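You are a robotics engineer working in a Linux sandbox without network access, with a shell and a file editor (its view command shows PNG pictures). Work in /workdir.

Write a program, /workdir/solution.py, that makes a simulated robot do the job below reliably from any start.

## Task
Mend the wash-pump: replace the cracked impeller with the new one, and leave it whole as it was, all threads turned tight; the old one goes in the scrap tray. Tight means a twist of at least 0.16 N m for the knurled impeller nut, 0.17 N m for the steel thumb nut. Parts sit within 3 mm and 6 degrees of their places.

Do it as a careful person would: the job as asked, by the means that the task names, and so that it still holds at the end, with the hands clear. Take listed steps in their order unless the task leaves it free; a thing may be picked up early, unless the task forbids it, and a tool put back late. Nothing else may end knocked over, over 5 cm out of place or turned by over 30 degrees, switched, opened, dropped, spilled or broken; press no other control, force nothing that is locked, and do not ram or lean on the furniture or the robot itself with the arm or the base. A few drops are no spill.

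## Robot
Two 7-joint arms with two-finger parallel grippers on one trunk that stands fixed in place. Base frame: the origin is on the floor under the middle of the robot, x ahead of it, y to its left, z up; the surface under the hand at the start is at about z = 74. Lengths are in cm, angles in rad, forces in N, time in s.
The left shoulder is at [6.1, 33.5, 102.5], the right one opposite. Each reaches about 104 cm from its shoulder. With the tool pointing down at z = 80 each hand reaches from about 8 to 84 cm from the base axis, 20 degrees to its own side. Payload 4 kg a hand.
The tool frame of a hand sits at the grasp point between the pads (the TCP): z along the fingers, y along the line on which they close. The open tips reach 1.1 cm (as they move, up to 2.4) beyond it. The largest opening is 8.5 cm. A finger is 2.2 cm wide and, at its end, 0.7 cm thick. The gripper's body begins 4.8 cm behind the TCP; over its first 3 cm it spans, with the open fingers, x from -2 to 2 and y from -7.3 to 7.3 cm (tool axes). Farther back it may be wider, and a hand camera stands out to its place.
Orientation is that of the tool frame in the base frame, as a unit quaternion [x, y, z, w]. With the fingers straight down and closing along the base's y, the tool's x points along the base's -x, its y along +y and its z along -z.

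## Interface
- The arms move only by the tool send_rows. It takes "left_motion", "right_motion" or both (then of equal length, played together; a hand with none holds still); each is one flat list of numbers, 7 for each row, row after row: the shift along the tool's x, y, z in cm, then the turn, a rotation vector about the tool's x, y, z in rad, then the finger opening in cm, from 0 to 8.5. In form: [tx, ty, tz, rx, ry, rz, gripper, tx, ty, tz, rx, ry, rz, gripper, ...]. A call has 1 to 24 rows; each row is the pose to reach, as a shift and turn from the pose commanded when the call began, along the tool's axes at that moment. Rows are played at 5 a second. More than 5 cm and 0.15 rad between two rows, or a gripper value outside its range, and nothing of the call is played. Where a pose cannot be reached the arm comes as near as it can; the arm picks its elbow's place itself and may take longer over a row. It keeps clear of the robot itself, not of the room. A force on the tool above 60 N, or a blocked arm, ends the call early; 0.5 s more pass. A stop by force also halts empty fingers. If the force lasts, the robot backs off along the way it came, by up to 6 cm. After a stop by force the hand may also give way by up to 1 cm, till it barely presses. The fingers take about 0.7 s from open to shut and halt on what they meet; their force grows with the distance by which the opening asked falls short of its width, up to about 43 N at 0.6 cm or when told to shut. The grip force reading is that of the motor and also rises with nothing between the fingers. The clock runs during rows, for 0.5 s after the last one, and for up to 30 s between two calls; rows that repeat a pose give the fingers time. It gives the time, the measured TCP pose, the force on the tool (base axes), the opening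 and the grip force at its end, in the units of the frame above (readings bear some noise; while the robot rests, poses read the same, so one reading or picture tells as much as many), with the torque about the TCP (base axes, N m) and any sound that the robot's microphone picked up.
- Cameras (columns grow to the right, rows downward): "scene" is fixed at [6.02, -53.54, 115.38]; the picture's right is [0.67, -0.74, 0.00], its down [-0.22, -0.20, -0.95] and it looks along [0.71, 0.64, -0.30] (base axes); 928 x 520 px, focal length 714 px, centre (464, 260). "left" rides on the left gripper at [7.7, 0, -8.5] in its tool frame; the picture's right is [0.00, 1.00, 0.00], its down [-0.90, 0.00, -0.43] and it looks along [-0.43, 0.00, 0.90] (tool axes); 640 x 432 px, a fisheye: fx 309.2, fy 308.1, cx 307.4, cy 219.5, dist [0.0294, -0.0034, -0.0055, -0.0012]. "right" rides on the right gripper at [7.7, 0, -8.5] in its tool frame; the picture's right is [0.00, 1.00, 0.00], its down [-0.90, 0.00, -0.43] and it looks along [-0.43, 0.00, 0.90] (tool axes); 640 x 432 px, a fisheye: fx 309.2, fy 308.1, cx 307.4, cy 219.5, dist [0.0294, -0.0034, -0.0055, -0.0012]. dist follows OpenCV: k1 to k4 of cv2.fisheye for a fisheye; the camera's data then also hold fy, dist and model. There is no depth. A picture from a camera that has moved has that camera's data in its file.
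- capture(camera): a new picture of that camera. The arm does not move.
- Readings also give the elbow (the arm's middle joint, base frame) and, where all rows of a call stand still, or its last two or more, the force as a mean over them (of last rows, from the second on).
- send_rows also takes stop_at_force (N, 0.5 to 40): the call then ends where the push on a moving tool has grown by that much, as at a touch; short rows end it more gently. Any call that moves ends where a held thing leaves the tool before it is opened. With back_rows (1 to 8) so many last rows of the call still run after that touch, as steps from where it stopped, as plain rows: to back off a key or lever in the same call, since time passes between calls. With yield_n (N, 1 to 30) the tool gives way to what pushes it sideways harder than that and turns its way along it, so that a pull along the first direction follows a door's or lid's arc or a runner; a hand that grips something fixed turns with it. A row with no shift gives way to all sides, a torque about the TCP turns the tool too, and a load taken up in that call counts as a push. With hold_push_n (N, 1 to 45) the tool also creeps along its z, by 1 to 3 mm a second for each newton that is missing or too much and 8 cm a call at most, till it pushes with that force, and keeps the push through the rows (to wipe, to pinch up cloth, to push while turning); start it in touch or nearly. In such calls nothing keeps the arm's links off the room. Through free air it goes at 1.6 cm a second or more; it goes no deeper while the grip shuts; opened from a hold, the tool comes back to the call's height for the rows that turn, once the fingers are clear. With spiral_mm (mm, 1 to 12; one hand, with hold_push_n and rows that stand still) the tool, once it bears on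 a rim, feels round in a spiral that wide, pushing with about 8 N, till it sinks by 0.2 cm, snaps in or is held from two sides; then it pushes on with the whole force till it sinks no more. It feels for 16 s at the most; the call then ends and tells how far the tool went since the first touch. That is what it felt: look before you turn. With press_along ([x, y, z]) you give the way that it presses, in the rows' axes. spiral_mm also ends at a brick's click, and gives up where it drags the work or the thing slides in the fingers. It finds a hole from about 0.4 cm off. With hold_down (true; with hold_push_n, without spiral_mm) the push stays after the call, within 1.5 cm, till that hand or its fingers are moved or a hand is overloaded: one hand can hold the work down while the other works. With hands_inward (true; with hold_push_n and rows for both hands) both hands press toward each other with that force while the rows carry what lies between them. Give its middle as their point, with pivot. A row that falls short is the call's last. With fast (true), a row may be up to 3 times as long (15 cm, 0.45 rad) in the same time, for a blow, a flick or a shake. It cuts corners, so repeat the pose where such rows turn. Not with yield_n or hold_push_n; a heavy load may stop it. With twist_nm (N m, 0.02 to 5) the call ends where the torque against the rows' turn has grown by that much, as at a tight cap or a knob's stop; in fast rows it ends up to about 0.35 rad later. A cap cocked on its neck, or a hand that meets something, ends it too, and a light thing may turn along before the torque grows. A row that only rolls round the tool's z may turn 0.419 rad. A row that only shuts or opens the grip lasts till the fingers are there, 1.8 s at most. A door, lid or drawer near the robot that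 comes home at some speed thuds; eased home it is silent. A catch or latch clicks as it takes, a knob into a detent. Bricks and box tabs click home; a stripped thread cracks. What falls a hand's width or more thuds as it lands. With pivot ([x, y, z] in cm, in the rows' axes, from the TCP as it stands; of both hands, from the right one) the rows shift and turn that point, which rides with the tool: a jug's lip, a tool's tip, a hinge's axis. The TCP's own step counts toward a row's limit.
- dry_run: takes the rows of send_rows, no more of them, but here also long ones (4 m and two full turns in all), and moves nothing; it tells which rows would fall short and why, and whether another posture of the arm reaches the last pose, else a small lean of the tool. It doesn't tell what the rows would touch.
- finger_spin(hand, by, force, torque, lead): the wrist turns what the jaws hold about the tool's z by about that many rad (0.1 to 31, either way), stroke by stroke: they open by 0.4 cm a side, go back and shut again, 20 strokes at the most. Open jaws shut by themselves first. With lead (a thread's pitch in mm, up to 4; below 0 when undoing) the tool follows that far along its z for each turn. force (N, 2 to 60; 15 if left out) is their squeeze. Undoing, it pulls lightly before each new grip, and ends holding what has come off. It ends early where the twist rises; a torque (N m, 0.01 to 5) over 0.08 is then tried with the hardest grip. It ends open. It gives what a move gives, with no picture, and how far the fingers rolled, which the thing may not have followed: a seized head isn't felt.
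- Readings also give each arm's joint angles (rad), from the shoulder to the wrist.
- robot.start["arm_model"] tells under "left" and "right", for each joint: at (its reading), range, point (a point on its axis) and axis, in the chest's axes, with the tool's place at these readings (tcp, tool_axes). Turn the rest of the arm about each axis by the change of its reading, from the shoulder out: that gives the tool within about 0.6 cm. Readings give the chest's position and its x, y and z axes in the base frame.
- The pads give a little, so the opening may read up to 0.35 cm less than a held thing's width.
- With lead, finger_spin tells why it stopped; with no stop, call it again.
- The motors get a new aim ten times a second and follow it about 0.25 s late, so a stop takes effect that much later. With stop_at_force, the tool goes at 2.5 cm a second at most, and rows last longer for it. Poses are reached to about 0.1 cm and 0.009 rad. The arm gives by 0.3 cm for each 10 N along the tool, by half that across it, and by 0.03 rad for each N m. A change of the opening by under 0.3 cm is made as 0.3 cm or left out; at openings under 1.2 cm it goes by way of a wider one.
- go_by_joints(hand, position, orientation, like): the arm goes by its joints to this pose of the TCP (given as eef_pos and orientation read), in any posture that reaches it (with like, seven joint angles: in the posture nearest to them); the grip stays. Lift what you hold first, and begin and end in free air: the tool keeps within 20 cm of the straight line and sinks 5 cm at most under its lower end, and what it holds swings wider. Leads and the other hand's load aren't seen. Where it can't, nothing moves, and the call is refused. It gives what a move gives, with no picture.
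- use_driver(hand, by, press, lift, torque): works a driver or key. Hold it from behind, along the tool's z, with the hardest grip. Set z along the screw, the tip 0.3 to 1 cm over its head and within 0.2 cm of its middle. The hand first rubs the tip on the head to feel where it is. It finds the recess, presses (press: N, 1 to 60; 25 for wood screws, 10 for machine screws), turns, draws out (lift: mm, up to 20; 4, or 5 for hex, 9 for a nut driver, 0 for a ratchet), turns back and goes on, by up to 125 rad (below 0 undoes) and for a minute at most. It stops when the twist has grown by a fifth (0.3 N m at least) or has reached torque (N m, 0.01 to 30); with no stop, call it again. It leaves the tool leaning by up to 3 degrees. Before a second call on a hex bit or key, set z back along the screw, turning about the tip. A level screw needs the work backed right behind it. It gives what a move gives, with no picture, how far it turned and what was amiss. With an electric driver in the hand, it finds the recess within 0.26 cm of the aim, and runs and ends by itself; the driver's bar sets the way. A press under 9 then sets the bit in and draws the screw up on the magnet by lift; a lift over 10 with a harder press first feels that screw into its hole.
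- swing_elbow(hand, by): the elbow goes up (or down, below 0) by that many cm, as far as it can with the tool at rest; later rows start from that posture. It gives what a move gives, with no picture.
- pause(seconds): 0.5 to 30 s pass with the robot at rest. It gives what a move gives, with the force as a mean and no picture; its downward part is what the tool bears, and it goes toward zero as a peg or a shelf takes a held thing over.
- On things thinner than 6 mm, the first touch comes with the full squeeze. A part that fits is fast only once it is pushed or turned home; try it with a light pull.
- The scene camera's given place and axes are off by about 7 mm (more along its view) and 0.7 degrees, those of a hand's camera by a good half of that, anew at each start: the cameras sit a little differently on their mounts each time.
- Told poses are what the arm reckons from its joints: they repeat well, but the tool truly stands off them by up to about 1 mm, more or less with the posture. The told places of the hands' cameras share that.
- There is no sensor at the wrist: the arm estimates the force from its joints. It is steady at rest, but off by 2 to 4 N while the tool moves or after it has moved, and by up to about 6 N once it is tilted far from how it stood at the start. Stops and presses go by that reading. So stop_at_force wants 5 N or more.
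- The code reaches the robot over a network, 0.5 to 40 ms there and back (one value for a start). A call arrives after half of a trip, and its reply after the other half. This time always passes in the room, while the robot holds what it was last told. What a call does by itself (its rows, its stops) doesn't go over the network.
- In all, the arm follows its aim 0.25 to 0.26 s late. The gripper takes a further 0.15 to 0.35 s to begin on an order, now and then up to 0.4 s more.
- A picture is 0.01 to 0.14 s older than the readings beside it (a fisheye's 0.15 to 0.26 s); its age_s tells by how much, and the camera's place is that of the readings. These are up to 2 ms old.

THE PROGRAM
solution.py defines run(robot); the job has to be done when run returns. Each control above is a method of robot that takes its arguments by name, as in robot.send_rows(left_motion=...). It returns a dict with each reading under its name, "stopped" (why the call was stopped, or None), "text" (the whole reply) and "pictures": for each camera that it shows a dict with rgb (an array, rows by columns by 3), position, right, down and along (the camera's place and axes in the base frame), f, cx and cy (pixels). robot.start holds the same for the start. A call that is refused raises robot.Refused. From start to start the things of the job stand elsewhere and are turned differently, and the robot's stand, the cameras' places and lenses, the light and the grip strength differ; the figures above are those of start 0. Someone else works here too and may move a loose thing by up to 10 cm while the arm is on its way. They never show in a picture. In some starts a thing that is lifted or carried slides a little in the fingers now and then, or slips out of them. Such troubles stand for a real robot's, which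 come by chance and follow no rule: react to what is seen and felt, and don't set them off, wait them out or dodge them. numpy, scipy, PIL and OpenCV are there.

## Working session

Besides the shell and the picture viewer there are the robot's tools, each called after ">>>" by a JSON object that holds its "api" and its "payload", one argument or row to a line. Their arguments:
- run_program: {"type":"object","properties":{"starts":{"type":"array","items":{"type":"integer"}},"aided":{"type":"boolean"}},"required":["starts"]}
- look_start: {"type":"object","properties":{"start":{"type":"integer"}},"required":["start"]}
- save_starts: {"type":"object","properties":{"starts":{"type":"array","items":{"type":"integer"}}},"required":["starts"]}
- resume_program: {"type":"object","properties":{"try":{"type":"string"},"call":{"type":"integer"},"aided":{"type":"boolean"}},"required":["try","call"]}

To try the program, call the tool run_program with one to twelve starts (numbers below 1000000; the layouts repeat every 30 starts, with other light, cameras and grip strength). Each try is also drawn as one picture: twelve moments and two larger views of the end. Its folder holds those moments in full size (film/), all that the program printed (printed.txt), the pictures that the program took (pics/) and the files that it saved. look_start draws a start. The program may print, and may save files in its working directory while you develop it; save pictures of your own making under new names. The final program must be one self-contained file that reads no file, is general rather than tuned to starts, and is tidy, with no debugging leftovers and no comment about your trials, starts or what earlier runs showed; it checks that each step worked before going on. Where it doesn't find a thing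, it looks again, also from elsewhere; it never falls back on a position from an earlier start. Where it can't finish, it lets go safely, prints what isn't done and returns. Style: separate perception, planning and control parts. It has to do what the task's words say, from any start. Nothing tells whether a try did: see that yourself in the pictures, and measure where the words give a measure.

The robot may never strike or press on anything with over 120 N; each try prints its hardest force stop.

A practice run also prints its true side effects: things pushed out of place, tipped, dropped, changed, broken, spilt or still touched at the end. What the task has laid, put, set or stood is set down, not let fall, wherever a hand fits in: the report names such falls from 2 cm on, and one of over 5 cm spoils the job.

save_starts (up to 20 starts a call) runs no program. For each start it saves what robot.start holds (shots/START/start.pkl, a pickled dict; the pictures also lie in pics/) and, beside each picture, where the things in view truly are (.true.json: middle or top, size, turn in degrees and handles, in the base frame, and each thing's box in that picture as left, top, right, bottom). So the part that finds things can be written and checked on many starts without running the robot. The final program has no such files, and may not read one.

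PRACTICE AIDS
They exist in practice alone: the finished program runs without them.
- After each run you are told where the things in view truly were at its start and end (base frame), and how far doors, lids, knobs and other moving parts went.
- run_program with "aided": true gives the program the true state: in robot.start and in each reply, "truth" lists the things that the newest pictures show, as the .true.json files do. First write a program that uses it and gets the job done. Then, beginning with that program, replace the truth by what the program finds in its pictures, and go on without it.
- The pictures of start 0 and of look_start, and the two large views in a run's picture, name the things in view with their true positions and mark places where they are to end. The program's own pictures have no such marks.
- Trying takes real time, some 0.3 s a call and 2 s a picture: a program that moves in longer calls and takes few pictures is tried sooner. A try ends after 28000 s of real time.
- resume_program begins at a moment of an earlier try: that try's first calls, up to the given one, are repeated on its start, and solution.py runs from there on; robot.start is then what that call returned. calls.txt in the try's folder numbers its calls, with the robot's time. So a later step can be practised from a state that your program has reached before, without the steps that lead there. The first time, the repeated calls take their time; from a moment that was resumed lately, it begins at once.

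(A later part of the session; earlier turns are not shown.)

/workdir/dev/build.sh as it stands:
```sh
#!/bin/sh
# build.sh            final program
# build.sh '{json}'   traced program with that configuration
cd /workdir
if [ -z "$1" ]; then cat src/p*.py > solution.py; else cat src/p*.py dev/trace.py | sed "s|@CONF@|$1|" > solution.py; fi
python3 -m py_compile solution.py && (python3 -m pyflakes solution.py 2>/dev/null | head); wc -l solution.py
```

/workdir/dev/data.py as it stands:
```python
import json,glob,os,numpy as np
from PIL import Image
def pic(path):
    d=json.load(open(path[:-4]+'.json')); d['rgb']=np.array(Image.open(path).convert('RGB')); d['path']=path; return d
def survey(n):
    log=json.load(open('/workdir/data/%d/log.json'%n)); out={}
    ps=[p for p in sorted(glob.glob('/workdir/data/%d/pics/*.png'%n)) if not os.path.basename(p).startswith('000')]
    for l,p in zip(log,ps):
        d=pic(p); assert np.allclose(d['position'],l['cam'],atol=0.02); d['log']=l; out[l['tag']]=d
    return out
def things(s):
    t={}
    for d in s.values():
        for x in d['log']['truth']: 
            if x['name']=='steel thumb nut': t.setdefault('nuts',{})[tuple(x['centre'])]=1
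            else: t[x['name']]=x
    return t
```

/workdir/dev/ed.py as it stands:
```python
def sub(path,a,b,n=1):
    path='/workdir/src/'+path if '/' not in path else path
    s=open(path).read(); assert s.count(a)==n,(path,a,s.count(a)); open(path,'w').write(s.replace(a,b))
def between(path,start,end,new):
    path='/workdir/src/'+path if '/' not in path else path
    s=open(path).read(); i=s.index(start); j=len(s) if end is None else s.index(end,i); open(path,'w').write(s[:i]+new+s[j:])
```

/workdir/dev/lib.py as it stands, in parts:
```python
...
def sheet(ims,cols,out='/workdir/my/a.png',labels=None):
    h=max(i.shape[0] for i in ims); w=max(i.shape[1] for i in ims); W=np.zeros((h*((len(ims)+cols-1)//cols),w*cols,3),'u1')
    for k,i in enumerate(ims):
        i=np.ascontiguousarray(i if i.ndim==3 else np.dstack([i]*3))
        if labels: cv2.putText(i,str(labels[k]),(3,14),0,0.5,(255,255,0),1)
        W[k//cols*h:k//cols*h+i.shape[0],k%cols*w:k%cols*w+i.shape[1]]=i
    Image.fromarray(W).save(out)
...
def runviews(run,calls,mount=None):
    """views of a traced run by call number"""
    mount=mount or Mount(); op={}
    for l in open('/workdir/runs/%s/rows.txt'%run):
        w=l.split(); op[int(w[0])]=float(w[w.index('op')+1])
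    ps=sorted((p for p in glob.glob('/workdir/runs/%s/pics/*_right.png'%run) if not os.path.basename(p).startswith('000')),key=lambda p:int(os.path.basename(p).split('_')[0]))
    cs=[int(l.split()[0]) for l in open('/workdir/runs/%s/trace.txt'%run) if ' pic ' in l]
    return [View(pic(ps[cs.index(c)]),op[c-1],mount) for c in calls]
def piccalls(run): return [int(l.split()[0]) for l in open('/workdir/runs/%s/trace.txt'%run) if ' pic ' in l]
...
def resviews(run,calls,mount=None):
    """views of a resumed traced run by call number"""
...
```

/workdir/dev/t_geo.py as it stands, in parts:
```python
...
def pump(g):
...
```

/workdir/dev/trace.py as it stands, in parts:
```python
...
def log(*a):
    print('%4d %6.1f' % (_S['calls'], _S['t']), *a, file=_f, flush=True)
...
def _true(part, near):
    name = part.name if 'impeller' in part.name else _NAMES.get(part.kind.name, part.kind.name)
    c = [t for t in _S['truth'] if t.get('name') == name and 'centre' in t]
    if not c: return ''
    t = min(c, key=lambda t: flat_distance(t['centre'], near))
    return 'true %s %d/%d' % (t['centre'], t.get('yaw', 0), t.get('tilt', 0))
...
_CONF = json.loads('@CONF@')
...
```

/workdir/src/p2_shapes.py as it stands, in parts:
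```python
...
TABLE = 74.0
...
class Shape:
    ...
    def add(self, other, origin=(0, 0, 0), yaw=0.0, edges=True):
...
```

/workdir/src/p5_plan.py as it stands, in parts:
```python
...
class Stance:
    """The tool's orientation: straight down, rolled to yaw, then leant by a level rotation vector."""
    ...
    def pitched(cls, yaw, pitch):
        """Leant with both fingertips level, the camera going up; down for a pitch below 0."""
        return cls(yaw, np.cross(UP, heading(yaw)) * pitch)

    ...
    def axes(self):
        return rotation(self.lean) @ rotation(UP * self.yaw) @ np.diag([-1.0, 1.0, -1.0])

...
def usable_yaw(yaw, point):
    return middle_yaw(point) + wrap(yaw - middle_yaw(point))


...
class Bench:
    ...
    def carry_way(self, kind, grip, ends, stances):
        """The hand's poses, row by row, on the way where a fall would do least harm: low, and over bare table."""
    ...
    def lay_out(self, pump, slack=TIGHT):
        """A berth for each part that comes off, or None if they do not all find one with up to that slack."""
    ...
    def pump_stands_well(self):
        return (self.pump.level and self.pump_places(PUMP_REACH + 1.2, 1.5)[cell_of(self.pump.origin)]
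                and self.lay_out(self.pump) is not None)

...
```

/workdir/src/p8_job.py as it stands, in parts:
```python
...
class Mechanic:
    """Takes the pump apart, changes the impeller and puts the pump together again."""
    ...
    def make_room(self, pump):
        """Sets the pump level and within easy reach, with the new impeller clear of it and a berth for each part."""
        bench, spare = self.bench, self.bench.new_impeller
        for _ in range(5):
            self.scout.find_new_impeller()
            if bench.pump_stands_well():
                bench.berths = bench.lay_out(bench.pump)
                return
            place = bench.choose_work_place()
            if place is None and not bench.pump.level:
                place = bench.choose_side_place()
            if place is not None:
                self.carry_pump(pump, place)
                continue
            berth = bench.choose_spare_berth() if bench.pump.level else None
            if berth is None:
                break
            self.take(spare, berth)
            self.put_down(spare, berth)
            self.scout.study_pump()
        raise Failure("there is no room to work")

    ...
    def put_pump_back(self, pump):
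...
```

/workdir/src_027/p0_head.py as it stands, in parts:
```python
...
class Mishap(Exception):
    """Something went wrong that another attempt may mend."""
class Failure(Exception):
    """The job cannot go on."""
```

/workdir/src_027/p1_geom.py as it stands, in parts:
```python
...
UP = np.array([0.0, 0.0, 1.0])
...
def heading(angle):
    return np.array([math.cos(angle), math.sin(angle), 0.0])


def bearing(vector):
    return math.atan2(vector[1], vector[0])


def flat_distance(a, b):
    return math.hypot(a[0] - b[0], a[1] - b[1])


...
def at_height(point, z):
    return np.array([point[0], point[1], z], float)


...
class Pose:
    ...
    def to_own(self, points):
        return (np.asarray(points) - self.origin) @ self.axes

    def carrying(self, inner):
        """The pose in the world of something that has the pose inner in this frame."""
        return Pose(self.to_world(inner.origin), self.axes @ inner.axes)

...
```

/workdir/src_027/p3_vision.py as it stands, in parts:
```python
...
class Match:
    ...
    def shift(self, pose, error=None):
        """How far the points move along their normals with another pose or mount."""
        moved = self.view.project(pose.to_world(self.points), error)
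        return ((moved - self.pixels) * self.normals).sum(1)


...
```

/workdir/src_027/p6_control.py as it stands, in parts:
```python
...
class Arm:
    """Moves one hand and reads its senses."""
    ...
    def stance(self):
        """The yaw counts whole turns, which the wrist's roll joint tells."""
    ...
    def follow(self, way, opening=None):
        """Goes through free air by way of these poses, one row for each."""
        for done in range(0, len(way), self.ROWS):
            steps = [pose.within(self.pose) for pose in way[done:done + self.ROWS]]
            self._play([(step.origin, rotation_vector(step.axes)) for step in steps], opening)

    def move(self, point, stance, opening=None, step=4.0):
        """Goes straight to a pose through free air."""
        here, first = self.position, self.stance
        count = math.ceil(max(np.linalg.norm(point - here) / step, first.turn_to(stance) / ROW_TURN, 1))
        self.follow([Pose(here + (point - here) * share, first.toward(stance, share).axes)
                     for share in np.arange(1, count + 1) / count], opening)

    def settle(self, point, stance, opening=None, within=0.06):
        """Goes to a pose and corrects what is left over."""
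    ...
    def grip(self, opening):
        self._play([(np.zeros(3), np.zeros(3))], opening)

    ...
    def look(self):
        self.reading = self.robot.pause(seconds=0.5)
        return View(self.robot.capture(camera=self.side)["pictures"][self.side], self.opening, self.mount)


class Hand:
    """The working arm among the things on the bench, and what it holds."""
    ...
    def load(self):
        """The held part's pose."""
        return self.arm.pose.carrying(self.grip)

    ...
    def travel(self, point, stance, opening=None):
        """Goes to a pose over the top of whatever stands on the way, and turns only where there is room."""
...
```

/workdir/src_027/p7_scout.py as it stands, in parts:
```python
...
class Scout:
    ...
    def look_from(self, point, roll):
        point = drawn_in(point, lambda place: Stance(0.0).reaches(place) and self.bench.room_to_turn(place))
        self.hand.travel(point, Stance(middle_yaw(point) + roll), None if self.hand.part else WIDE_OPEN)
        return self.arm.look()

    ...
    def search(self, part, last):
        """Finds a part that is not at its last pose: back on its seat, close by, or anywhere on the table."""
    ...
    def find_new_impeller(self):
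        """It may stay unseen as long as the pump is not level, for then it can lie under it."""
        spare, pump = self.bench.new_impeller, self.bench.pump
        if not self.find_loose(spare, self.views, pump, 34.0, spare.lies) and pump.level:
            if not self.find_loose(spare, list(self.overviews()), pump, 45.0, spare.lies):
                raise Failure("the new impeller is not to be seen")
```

View /workdir/my/a.png

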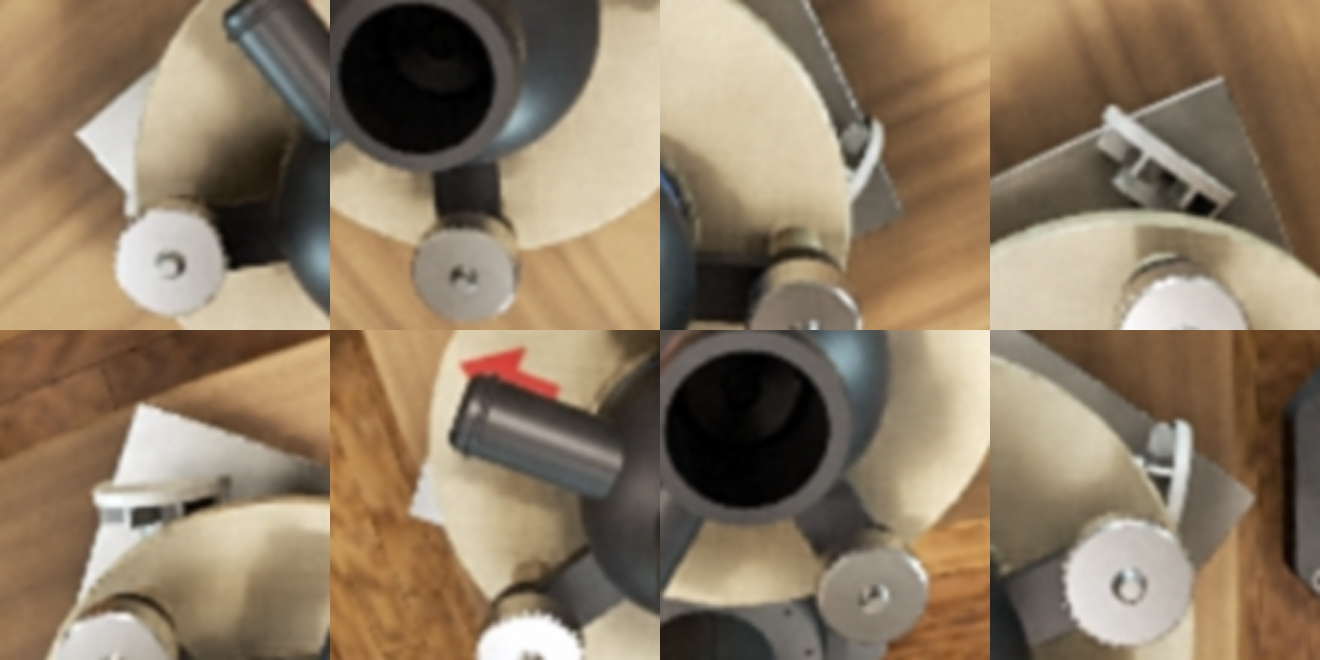

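```bash
cd /workdir; cat > dev/q_pull.py <<'E'
def _tr(name): return next(t for t in _S['truth'] if t.get('name') == name)
def _show(tag, m):
    r = m.arm.reading
    log(tag, r['right_eef_pos'], r['right_wrist_force'], r['right_opening'], [(t['name'][:7], t['centre'], t.get('yaw'), t.get('tilt')) for t in _S['truth'] if t.get('name') in ('new impeller', 'wash pump motor')])
def _probe(m, part):
    arm, hand = m.arm, m.hand
    m.scout.look_from(np.array([58, -42, 100.]), 1.0); _show('look', m)
    c = np.array(_tr('new impeller')['centre']); u = heading(bearing(c - np.array(_tr('wash pump motor')['centre'])))
    st = Stance.pitched(usable_yaw(bearing(u), c), 1.15)
    p = at_height(c + u * 1.2, 78.6)
    hand.travel(at_height(p + u * 7, 92), Stance(st.yaw), 6.0)
    arm.move(p - st.axes[:, 2] * 6, st); arm.look(); _show('near', m)
    c = np.array(_tr('new impeller')['centre']); p = at_height(c + u * 1.2, 78.6)
    arm.settle(p - st.axes[:, 2] * 5, st)
    arm.shift(p - arm.position, step=0.3, touch=10.0); _show('at', m); arm.look()
    arm.grip(0.0); _show('shut', m)
    for k in range(10):
        arm.shift(u * 0.5, step=0.25, touch=25.0); _show('pull', m)
    arm.look()
    arm.grip(6.0); arm.shift(-st.axes[:, 2] * 5); arm.look(); _show('end', m)
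    arm.move(arm.position + UP * 10, Stance(arm.stance.yaw))
Mechanic.make_room = _probe
E
dev/build.sh '{"last":1,"state":"/workdir/runs/017_start8/state_01.pkl","probe":"/workdir/dev/q_pull.py"}'
```

```text
2059 solution.py
```

>>> {"api": "resume_program", "payload": {
  "try": "017_start8",
  "call": 21,
  "aided": true
}}

```text
start 8: the program ran to its end; ended at 85 s after 31 calls; force stops 0; side effects: none; picture: runs/030_start8/film.png
truly, at the start (base frame, cm): wash pump motor middle [67.1, -29.1, 80.8], turned -88.0 degrees; new impeller middle [63.4, -35.8, 76.1], turned -55.0 degrees; diffuser ring middle [67.1, -28.8, 83.4], turned -88.0 degrees; pump cover middle [67.3, -28.4, 86.9], turned -88.0 degrees; knurled impeller nut middle [67.1, -28.5, 85.9], turned -88.0 degrees; steel thumb nut middle [72.9, -28.3, 85.6], turned -88.0 degrees; steel thumb nut middle [64.0, -23.7, 85.1], turned -88.0 degrees; steel thumb nut middle [64.3, -33.6, 86.2], turned -88.0 degrees; scrap top [70.4, -3.3, 74.4], turned 141.0 degrees; scrap tray middle [70.4, -3.3, 75.4], turned 141.0 degrees
truly, at the end (base frame, cm): wash pump motor middle [66.8, -28.3, 80.8], turned -94.0 degrees; new impeller middle [62.6, -34.5, 76.1], turned -61.0 degrees; diffuser ring middle [66.8, -28.0, 83.4], turned -94.0 degrees; pump cover middle [67.1, -27.6, 86.9], turned -94.0 degrees; knurled impeller nut middle [66.9, -27.7, 85.9], turned -94.0 degrees; steel thumb nut middle [72.6, -28.1, 85.6], turned -94.0 degrees; steel thumb nut middle [64.3, -22.6, 85.1], turned -94.0 degrees; steel thumb nut middle [63.6, -32.5, 86.2], turned -94.0 degrees; scrap top [70.4, -3.3, 74.4], turned 141.0 degrees
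The pump is mended.
```

```bash
cd /workdir; grep -v ' pic ' runs/030_start8/trace.txt | sed -E "s/[(')]//g; s/, / /g" | cut -c1-200; cat > /tmp/v.py <<'E'
exec(open('/workdir/dev/lib.py').read())
vs=resviews('030_start8',piccalls('030_start8'))
sheet([(v.rgb*255).astype('u1')[130:432,140:480] for v in vs[1:]],4)
E
python3 /tmp/v.py
```

```text
  21    0.0 == STEP 1 make room for the work 39 s
  25   52.6 look [58.0 -42.04 99.93] [2.0 0.6 2.0] 8.53 [wash pu [67.1 -29.1 80.8] -88.0 7 new imp [63.4 -35.8 76.1] -55.0 93]
  29   57.4 near [60.23 -41.63 81.09] [3.0 -2.4 -0.5] 6.04 [wash pu [67.1 -29.1 80.8] -88.0 7 new imp [63.4 -35.8 76.1] -55.0 93]
  31   62.2 at [62.82 -36.82 78.53] [3.1 0.4 0.4] 6.04 [wash pu [67.1 -29.1 80.8] -88.0 7 new imp [63.4 -35.8 76.1] -55.0 93]
  34   64.6 shut [62.57 -37.47 78.89] [-5.8 -9.8 7.1] 2.91 [wash pu [67.5 -29.4 80.8] -89.0 5 new imp [63.4 -35.7 76.0] -56.0 95]
  35   66.1 pull [62.31 -38.49 78.94] [-1.9 -6.5 3.0] 0.0 [wash pu [67.6 -29.0 80.8] -92.0 6 new imp [63.2 -35.0 76.0] -59.0 95]
  36   67.0 pull [62.11 -38.39 78.85] [-0.3 -1.7 0.6] 0.0 [wash pu [67.4 -28.8 80.8] -92.0 5 new imp [63.0 -34.9 76.1] -59.0 94]
  37   67.9 pull [61.96 -38.75 78.94] [1.1 0.0 0.4] 0.0 [wash pu [66.9 -28.4 80.8] -93.0 7 new imp [62.9 -34.7 76.1] -60.0 93]
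  38   68.9 pull [61.68 -39.26 78.94] [3.0 -0.2 -0.5] 0.0 [wash pu [66.9 -28.4 80.8] -93.0 7 new imp [62.7 -34.6 76.1] -61.0 93]
  39   69.8 pull [61.48 -39.66 78.89] [2.5 0.2 -1.3] 0.0 [wash pu [66.8 -28.3 80.8] -94.0 7 new imp [62.7 -34.5 76.1] -61.0 93]
  40   70.8 pull [61.25 -40.07 78.91] [2.4 1.6 -1.1] 0.0 [wash pu [66.8 -28.3 80.8] -94.0 7 new imp [62.6 -34.5 76.1] -61.0 93]
  41   71.7 pull [61.06 -40.56 78.89] [1.8 0.3 -0.3] 0.0 [wash pu [66.8 -28.3 80.8] -94.0 7 new imp [62.6 -34.5 76.1] -61.0 93]
  42   72.6 pull [60.79 -41.06 78.89] [0.2 -0.9 0.0] 0.0 [wash pu [66.8 -28.3 80.8] -94.0 7 new imp [62.6 -34.5 76.1] -61.0 93]
  43   73.6 pull [60.53 -41.45 78.87] [0.1 0.6 0.6] 0.0 [wash pu [66.8 -28.3 80.8] -94.0 7 new imp [62.6 -34.5 76.1] -61.0 93]
  44   74.5 pull [60.26 -41.84 78.88] [2.2 -0.4 1.5] 0.0 [wash pu [66.8 -28.3 80.8] -94.0 7 new imp [62.6 -34.5 76.1] -61.0 93]
  50   79.3 end [58.09 -45.84 80.9] [3.5 0.4 -0.6] 6.01 [wash pu [66.8 -28.3 80.8] -94.0 7 new imp [62.6 -34.5 76.1] -61.0 93]
  52   85.3 == END 109 s
```

View /workdir/my/a.png

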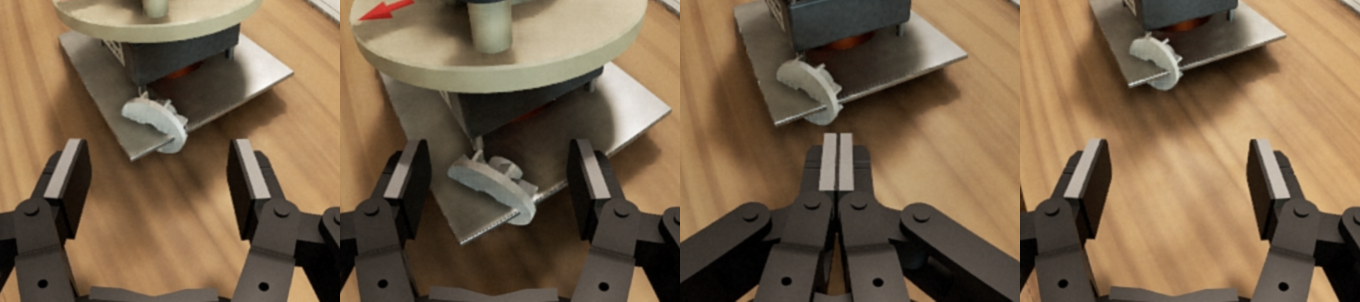

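```bash
cd /workdir; cat > /tmp/e.py <<'E'
exec(open('/workdir/dev/ed.py').read())
sub('p8_job.py','''        for _ in range(5):
            self.scout.find_new_impeller()
            if bench.pump_stands_well():
                bench.berths = bench.lay_out(bench.pump)
                return
''','''        for moves in range(5):
            self.scout.find_new_impeller()
            if bench.pump_stands_well():
                bench.berths = bench.lay_out(bench.pump)
                return
            if moves > 1 and not bench.pump.level:
                break
''')
sub('p8_job.py','''        raise Failure("there is no room to work")''','''        self.put_pump_back(pump)
        raise Failure("there is no room to work" if bench.pump.level else "something is stuck under the pump")''')
E
python3 /tmp/e.py
for r in runs/01[4-7]_* runs/023_* runs/027_*; do [ -f $r/printed.txt ] && grep -H 'Trying' $r/printed.txt | sed -E 's#runs/##; s#/printed.txt:Trying again##; s/stopped in row [0-9]* \(right hand\): //; s/; the commanded.*//' | sort | uniq -c; done; grep -H 'left the tool' runs/0[12]*/rows.txt | sed -E 's#runs/##; s#/rows.txt##; s/ F .*stopped/ stopped/; s/\(right hand.*//' | cut -c1-170
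```

```text
      6 014_start13 (the arm does not get there).
      1 016_start1 (cracked impeller: the tray is not where it was).
      1 016_start19 (cover: it has slid in the fingers).
      5 016_start19 (thumb nut 3: it does not get tight).
      1 016_start19 (thumb nut 3: it has slid in the fingers).
      1 016_start19 (thumb nut 3: the held thing left the tool
      6 016_start5 (knurled impeller nut: it has slid in the fingers).
      1 016_start5 (thumb nut 3: it is not in the fingers).
      6 016_start9 (knurled impeller nut: it has slid in the fingers).
      6 017_start0 (knurled impeller nut: it is not where it was).
      1 017_start13 (cover: the held thing left the tool
      1 017_start16 (thrust collar: the arm does not get there).
      1 017_start25 (pump: the held thing left the tool
      1 017_start25 (thumb nut 1: it has slid in the fingers).
      1 017_start28 (thumb nut 1: the held thing left the tool
      1 023_start13 (thumb nut 3: it is not in the fingers).
      2 023_start15 (thumb nut 2: the held thing left the tool
      6 023_start17 (thumb nut 3: the fingers met something on their way down).
      1 023_start19 (cracked impeller: it is not in the fingers).
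      1 023_start19 (thumb nut 1: it has slid in the fingers).
      1 023_start28 (cover: it does not go on).
      1 027_start50 (thumb nut 1: it is not in the fingers).
      1 027_start52 (thumb nut 3: the held thing left the tool
      1 027_start54 (thumb nut 3: it has slid in the fingers).
016_start19:252 532.7 send_rows 20 [-6.86 -10.60 0.04 0.00 -0.00 2.70 1.87]  p [69.1, -17.27, 92.92] stopped in row 14 
016_start5:211 452.7 send_rows 6 [0.00 0.01 -1.70 0.00 0.00 0.00 1.87] 14.0 p [64.53, -22.49, 89.39] stopped in row 6 
017_start13:282 541.7 send_rows 7 [18.85 17.86 -0.14 0.00 0.00 0.53 2.50]  p [71.15, -24.58, 93.19] stopped in row 5 
017_start25:31 51.7 send_rows 4 [0.99 0.00 -0.84 0.00 0.00 0.00 1.60]  p [69.1, -8.38, 92.14] stopped in row 4 
017_start28:112 222.1 send_rows 12 [-1.47 2.15 -0.03 -0.00 0.00 1.63 1.87]  p [62.17, -20.53, 93.02] stopped in row 6 
018_start3:403 500.6 send_rows 1 [0.00 0.00 -0.38 0.00 0.00 0.00 1.87]  p [63.82, -20.36, 87.94] stopped in row 1 
023_start13:236 496.6 send_rows 5 [0.01 0.00 -1.45 0.00 0.00 0.00 1.87] 14.0 p [61.7, -3.73, 89.38] stopped in row 5 
023_start15:734 1312.7 send_rows 20 [-1.10 -15.72 -11.77 -0.00 -0.00 0.00 1.87]  p [65.92, -29.54, 80.0] stopped in row 5 
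023_start15:770 1357.3 send_rows 19 [-16.15 -2.29 -11.78 0.00 -0.00 -0.00 1.87]  p [69.1, -25.3, 83.3] stopped in row 10 
023_start19:403 809.7 send_rows 16 [0.02 0.00 -4.75 0.00 0.00 0.00 0.80] 14.0 p [65.16, -16.51, 88.77] stopped in row 12 
027_start52:241 510.0 send_rows 16 [5.65 13.71 9.29 0.00 -0.00 -0.00 1.87]  p [61.69, -5.59, 88.26] stopped in row 5 
```

```bash
cd /workdir; cat > dev/q_slip.py <<'E'
import random
_follow = Arm.follow; _bring = Hand.bring
def _slip_bring(self, foot, stance):
    arm, point = self.arm, foot - stance.axes @ self.grip.origin
    rng = _S.setdefault('rng', random.Random(int(1000 * abs(self.bench.tray.origin[0])) + _CONF.get('seed', 0)))
    key = (self.part.name, _S.get('step'))
    chance = _CONF['chance'].get(self.part.kind.name, _CONF['chance'].get('else', 0))
    if flat_distance(arm.position, point) > 5.0 and key not in _S.setdefault('dropped', set()):
        _S['dropped'].add(key)
        if rng.random() < chance:
            way = self.bench.carry_way(self.part.kind, self.grip, (arm.position, point), (arm.stance, stance))
            high = [k for k, p in enumerate(way) if p.carrying(self.grip).origin[2] > TABLE + 5]
            k = rng.choice(high) + 1
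            arm.follow(way[:k]); load = self.load
            asked = arm.asked_opening
            arm.grip(self.part.kind.width + 1.0); arm.grip(asked)
            own = self.bench.pump.to_own(load.origin)
            log('DROPPED', self.part.name, 'r %.1f z %.1f' % (math.hypot(*own[:2]), own[2]), _true(self.part, arm.position))
            raise Mishap('probe drop')
    return _bring(self, foot, stance)
Hand.bring = _slip_bring
_p2 = Mechanic.persist
def _persist2(m, action, part):
    _S['step'] = m._index
    return _p2(m, action, part)
Mechanic.persist = _persist2
E
cat > dev/slips.py <<'E'
import sys,re,glob,math
for r in sys.argv[1:]:
    L=open(r+'/trace.txt').read().split('\n'); pump=None; out=[]
    for i,l in enumerate(L):
        g=re.search(r'_pump .*true \[(.*?)\]',l)
        if g: pump=[float(x) for x in g.group(1).split(',')]
        def rel(l):
            g=re.search(r'true \[(.*?)\] (\S+)/(\S+)',l)
            if not g: return '?'
            c=[float(x) for x in g.group(1).split(',')]; return 'r%.1f z%.1f t%s'%(math.hypot(c[0]-pump[0],c[1]-pump[1]),c[2]-74,g.group(3))
        if 'DROPPED' in l: out.append('\n  %s %s => %s:'%(l.split()[0],l[l.index('DROPPED')+8:].split('true')[0],rel(l)))
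        elif out and ' search ' in l and '!' not in l: out.append('found(%s)'%('seat' if 'None None' in l else 'lie'+l.split(' lie ')[1][0]))
        elif out and ' tip_over ' in l and '!' not in l: out.append('tip')
    P=[l.strip() for l in open(r+'/printed.txt') if 'probe drop' not in l and 'twist' not in l and 'Not done' not in l]
    print(r[5:],*out); print('   ',' '.join(p.replace('Trying again ','') for i,p in enumerate(P) if p not in P[:i])[:420])
E
dev/build.sh '{"last":14,"probe":"/workdir/dev/q_slip.py","chance":{"steel thumb nut":0.15,"cover":0.2,"diffuser ring":0.4,"else":0.6}}'
```

```text
2062 solution.py
```

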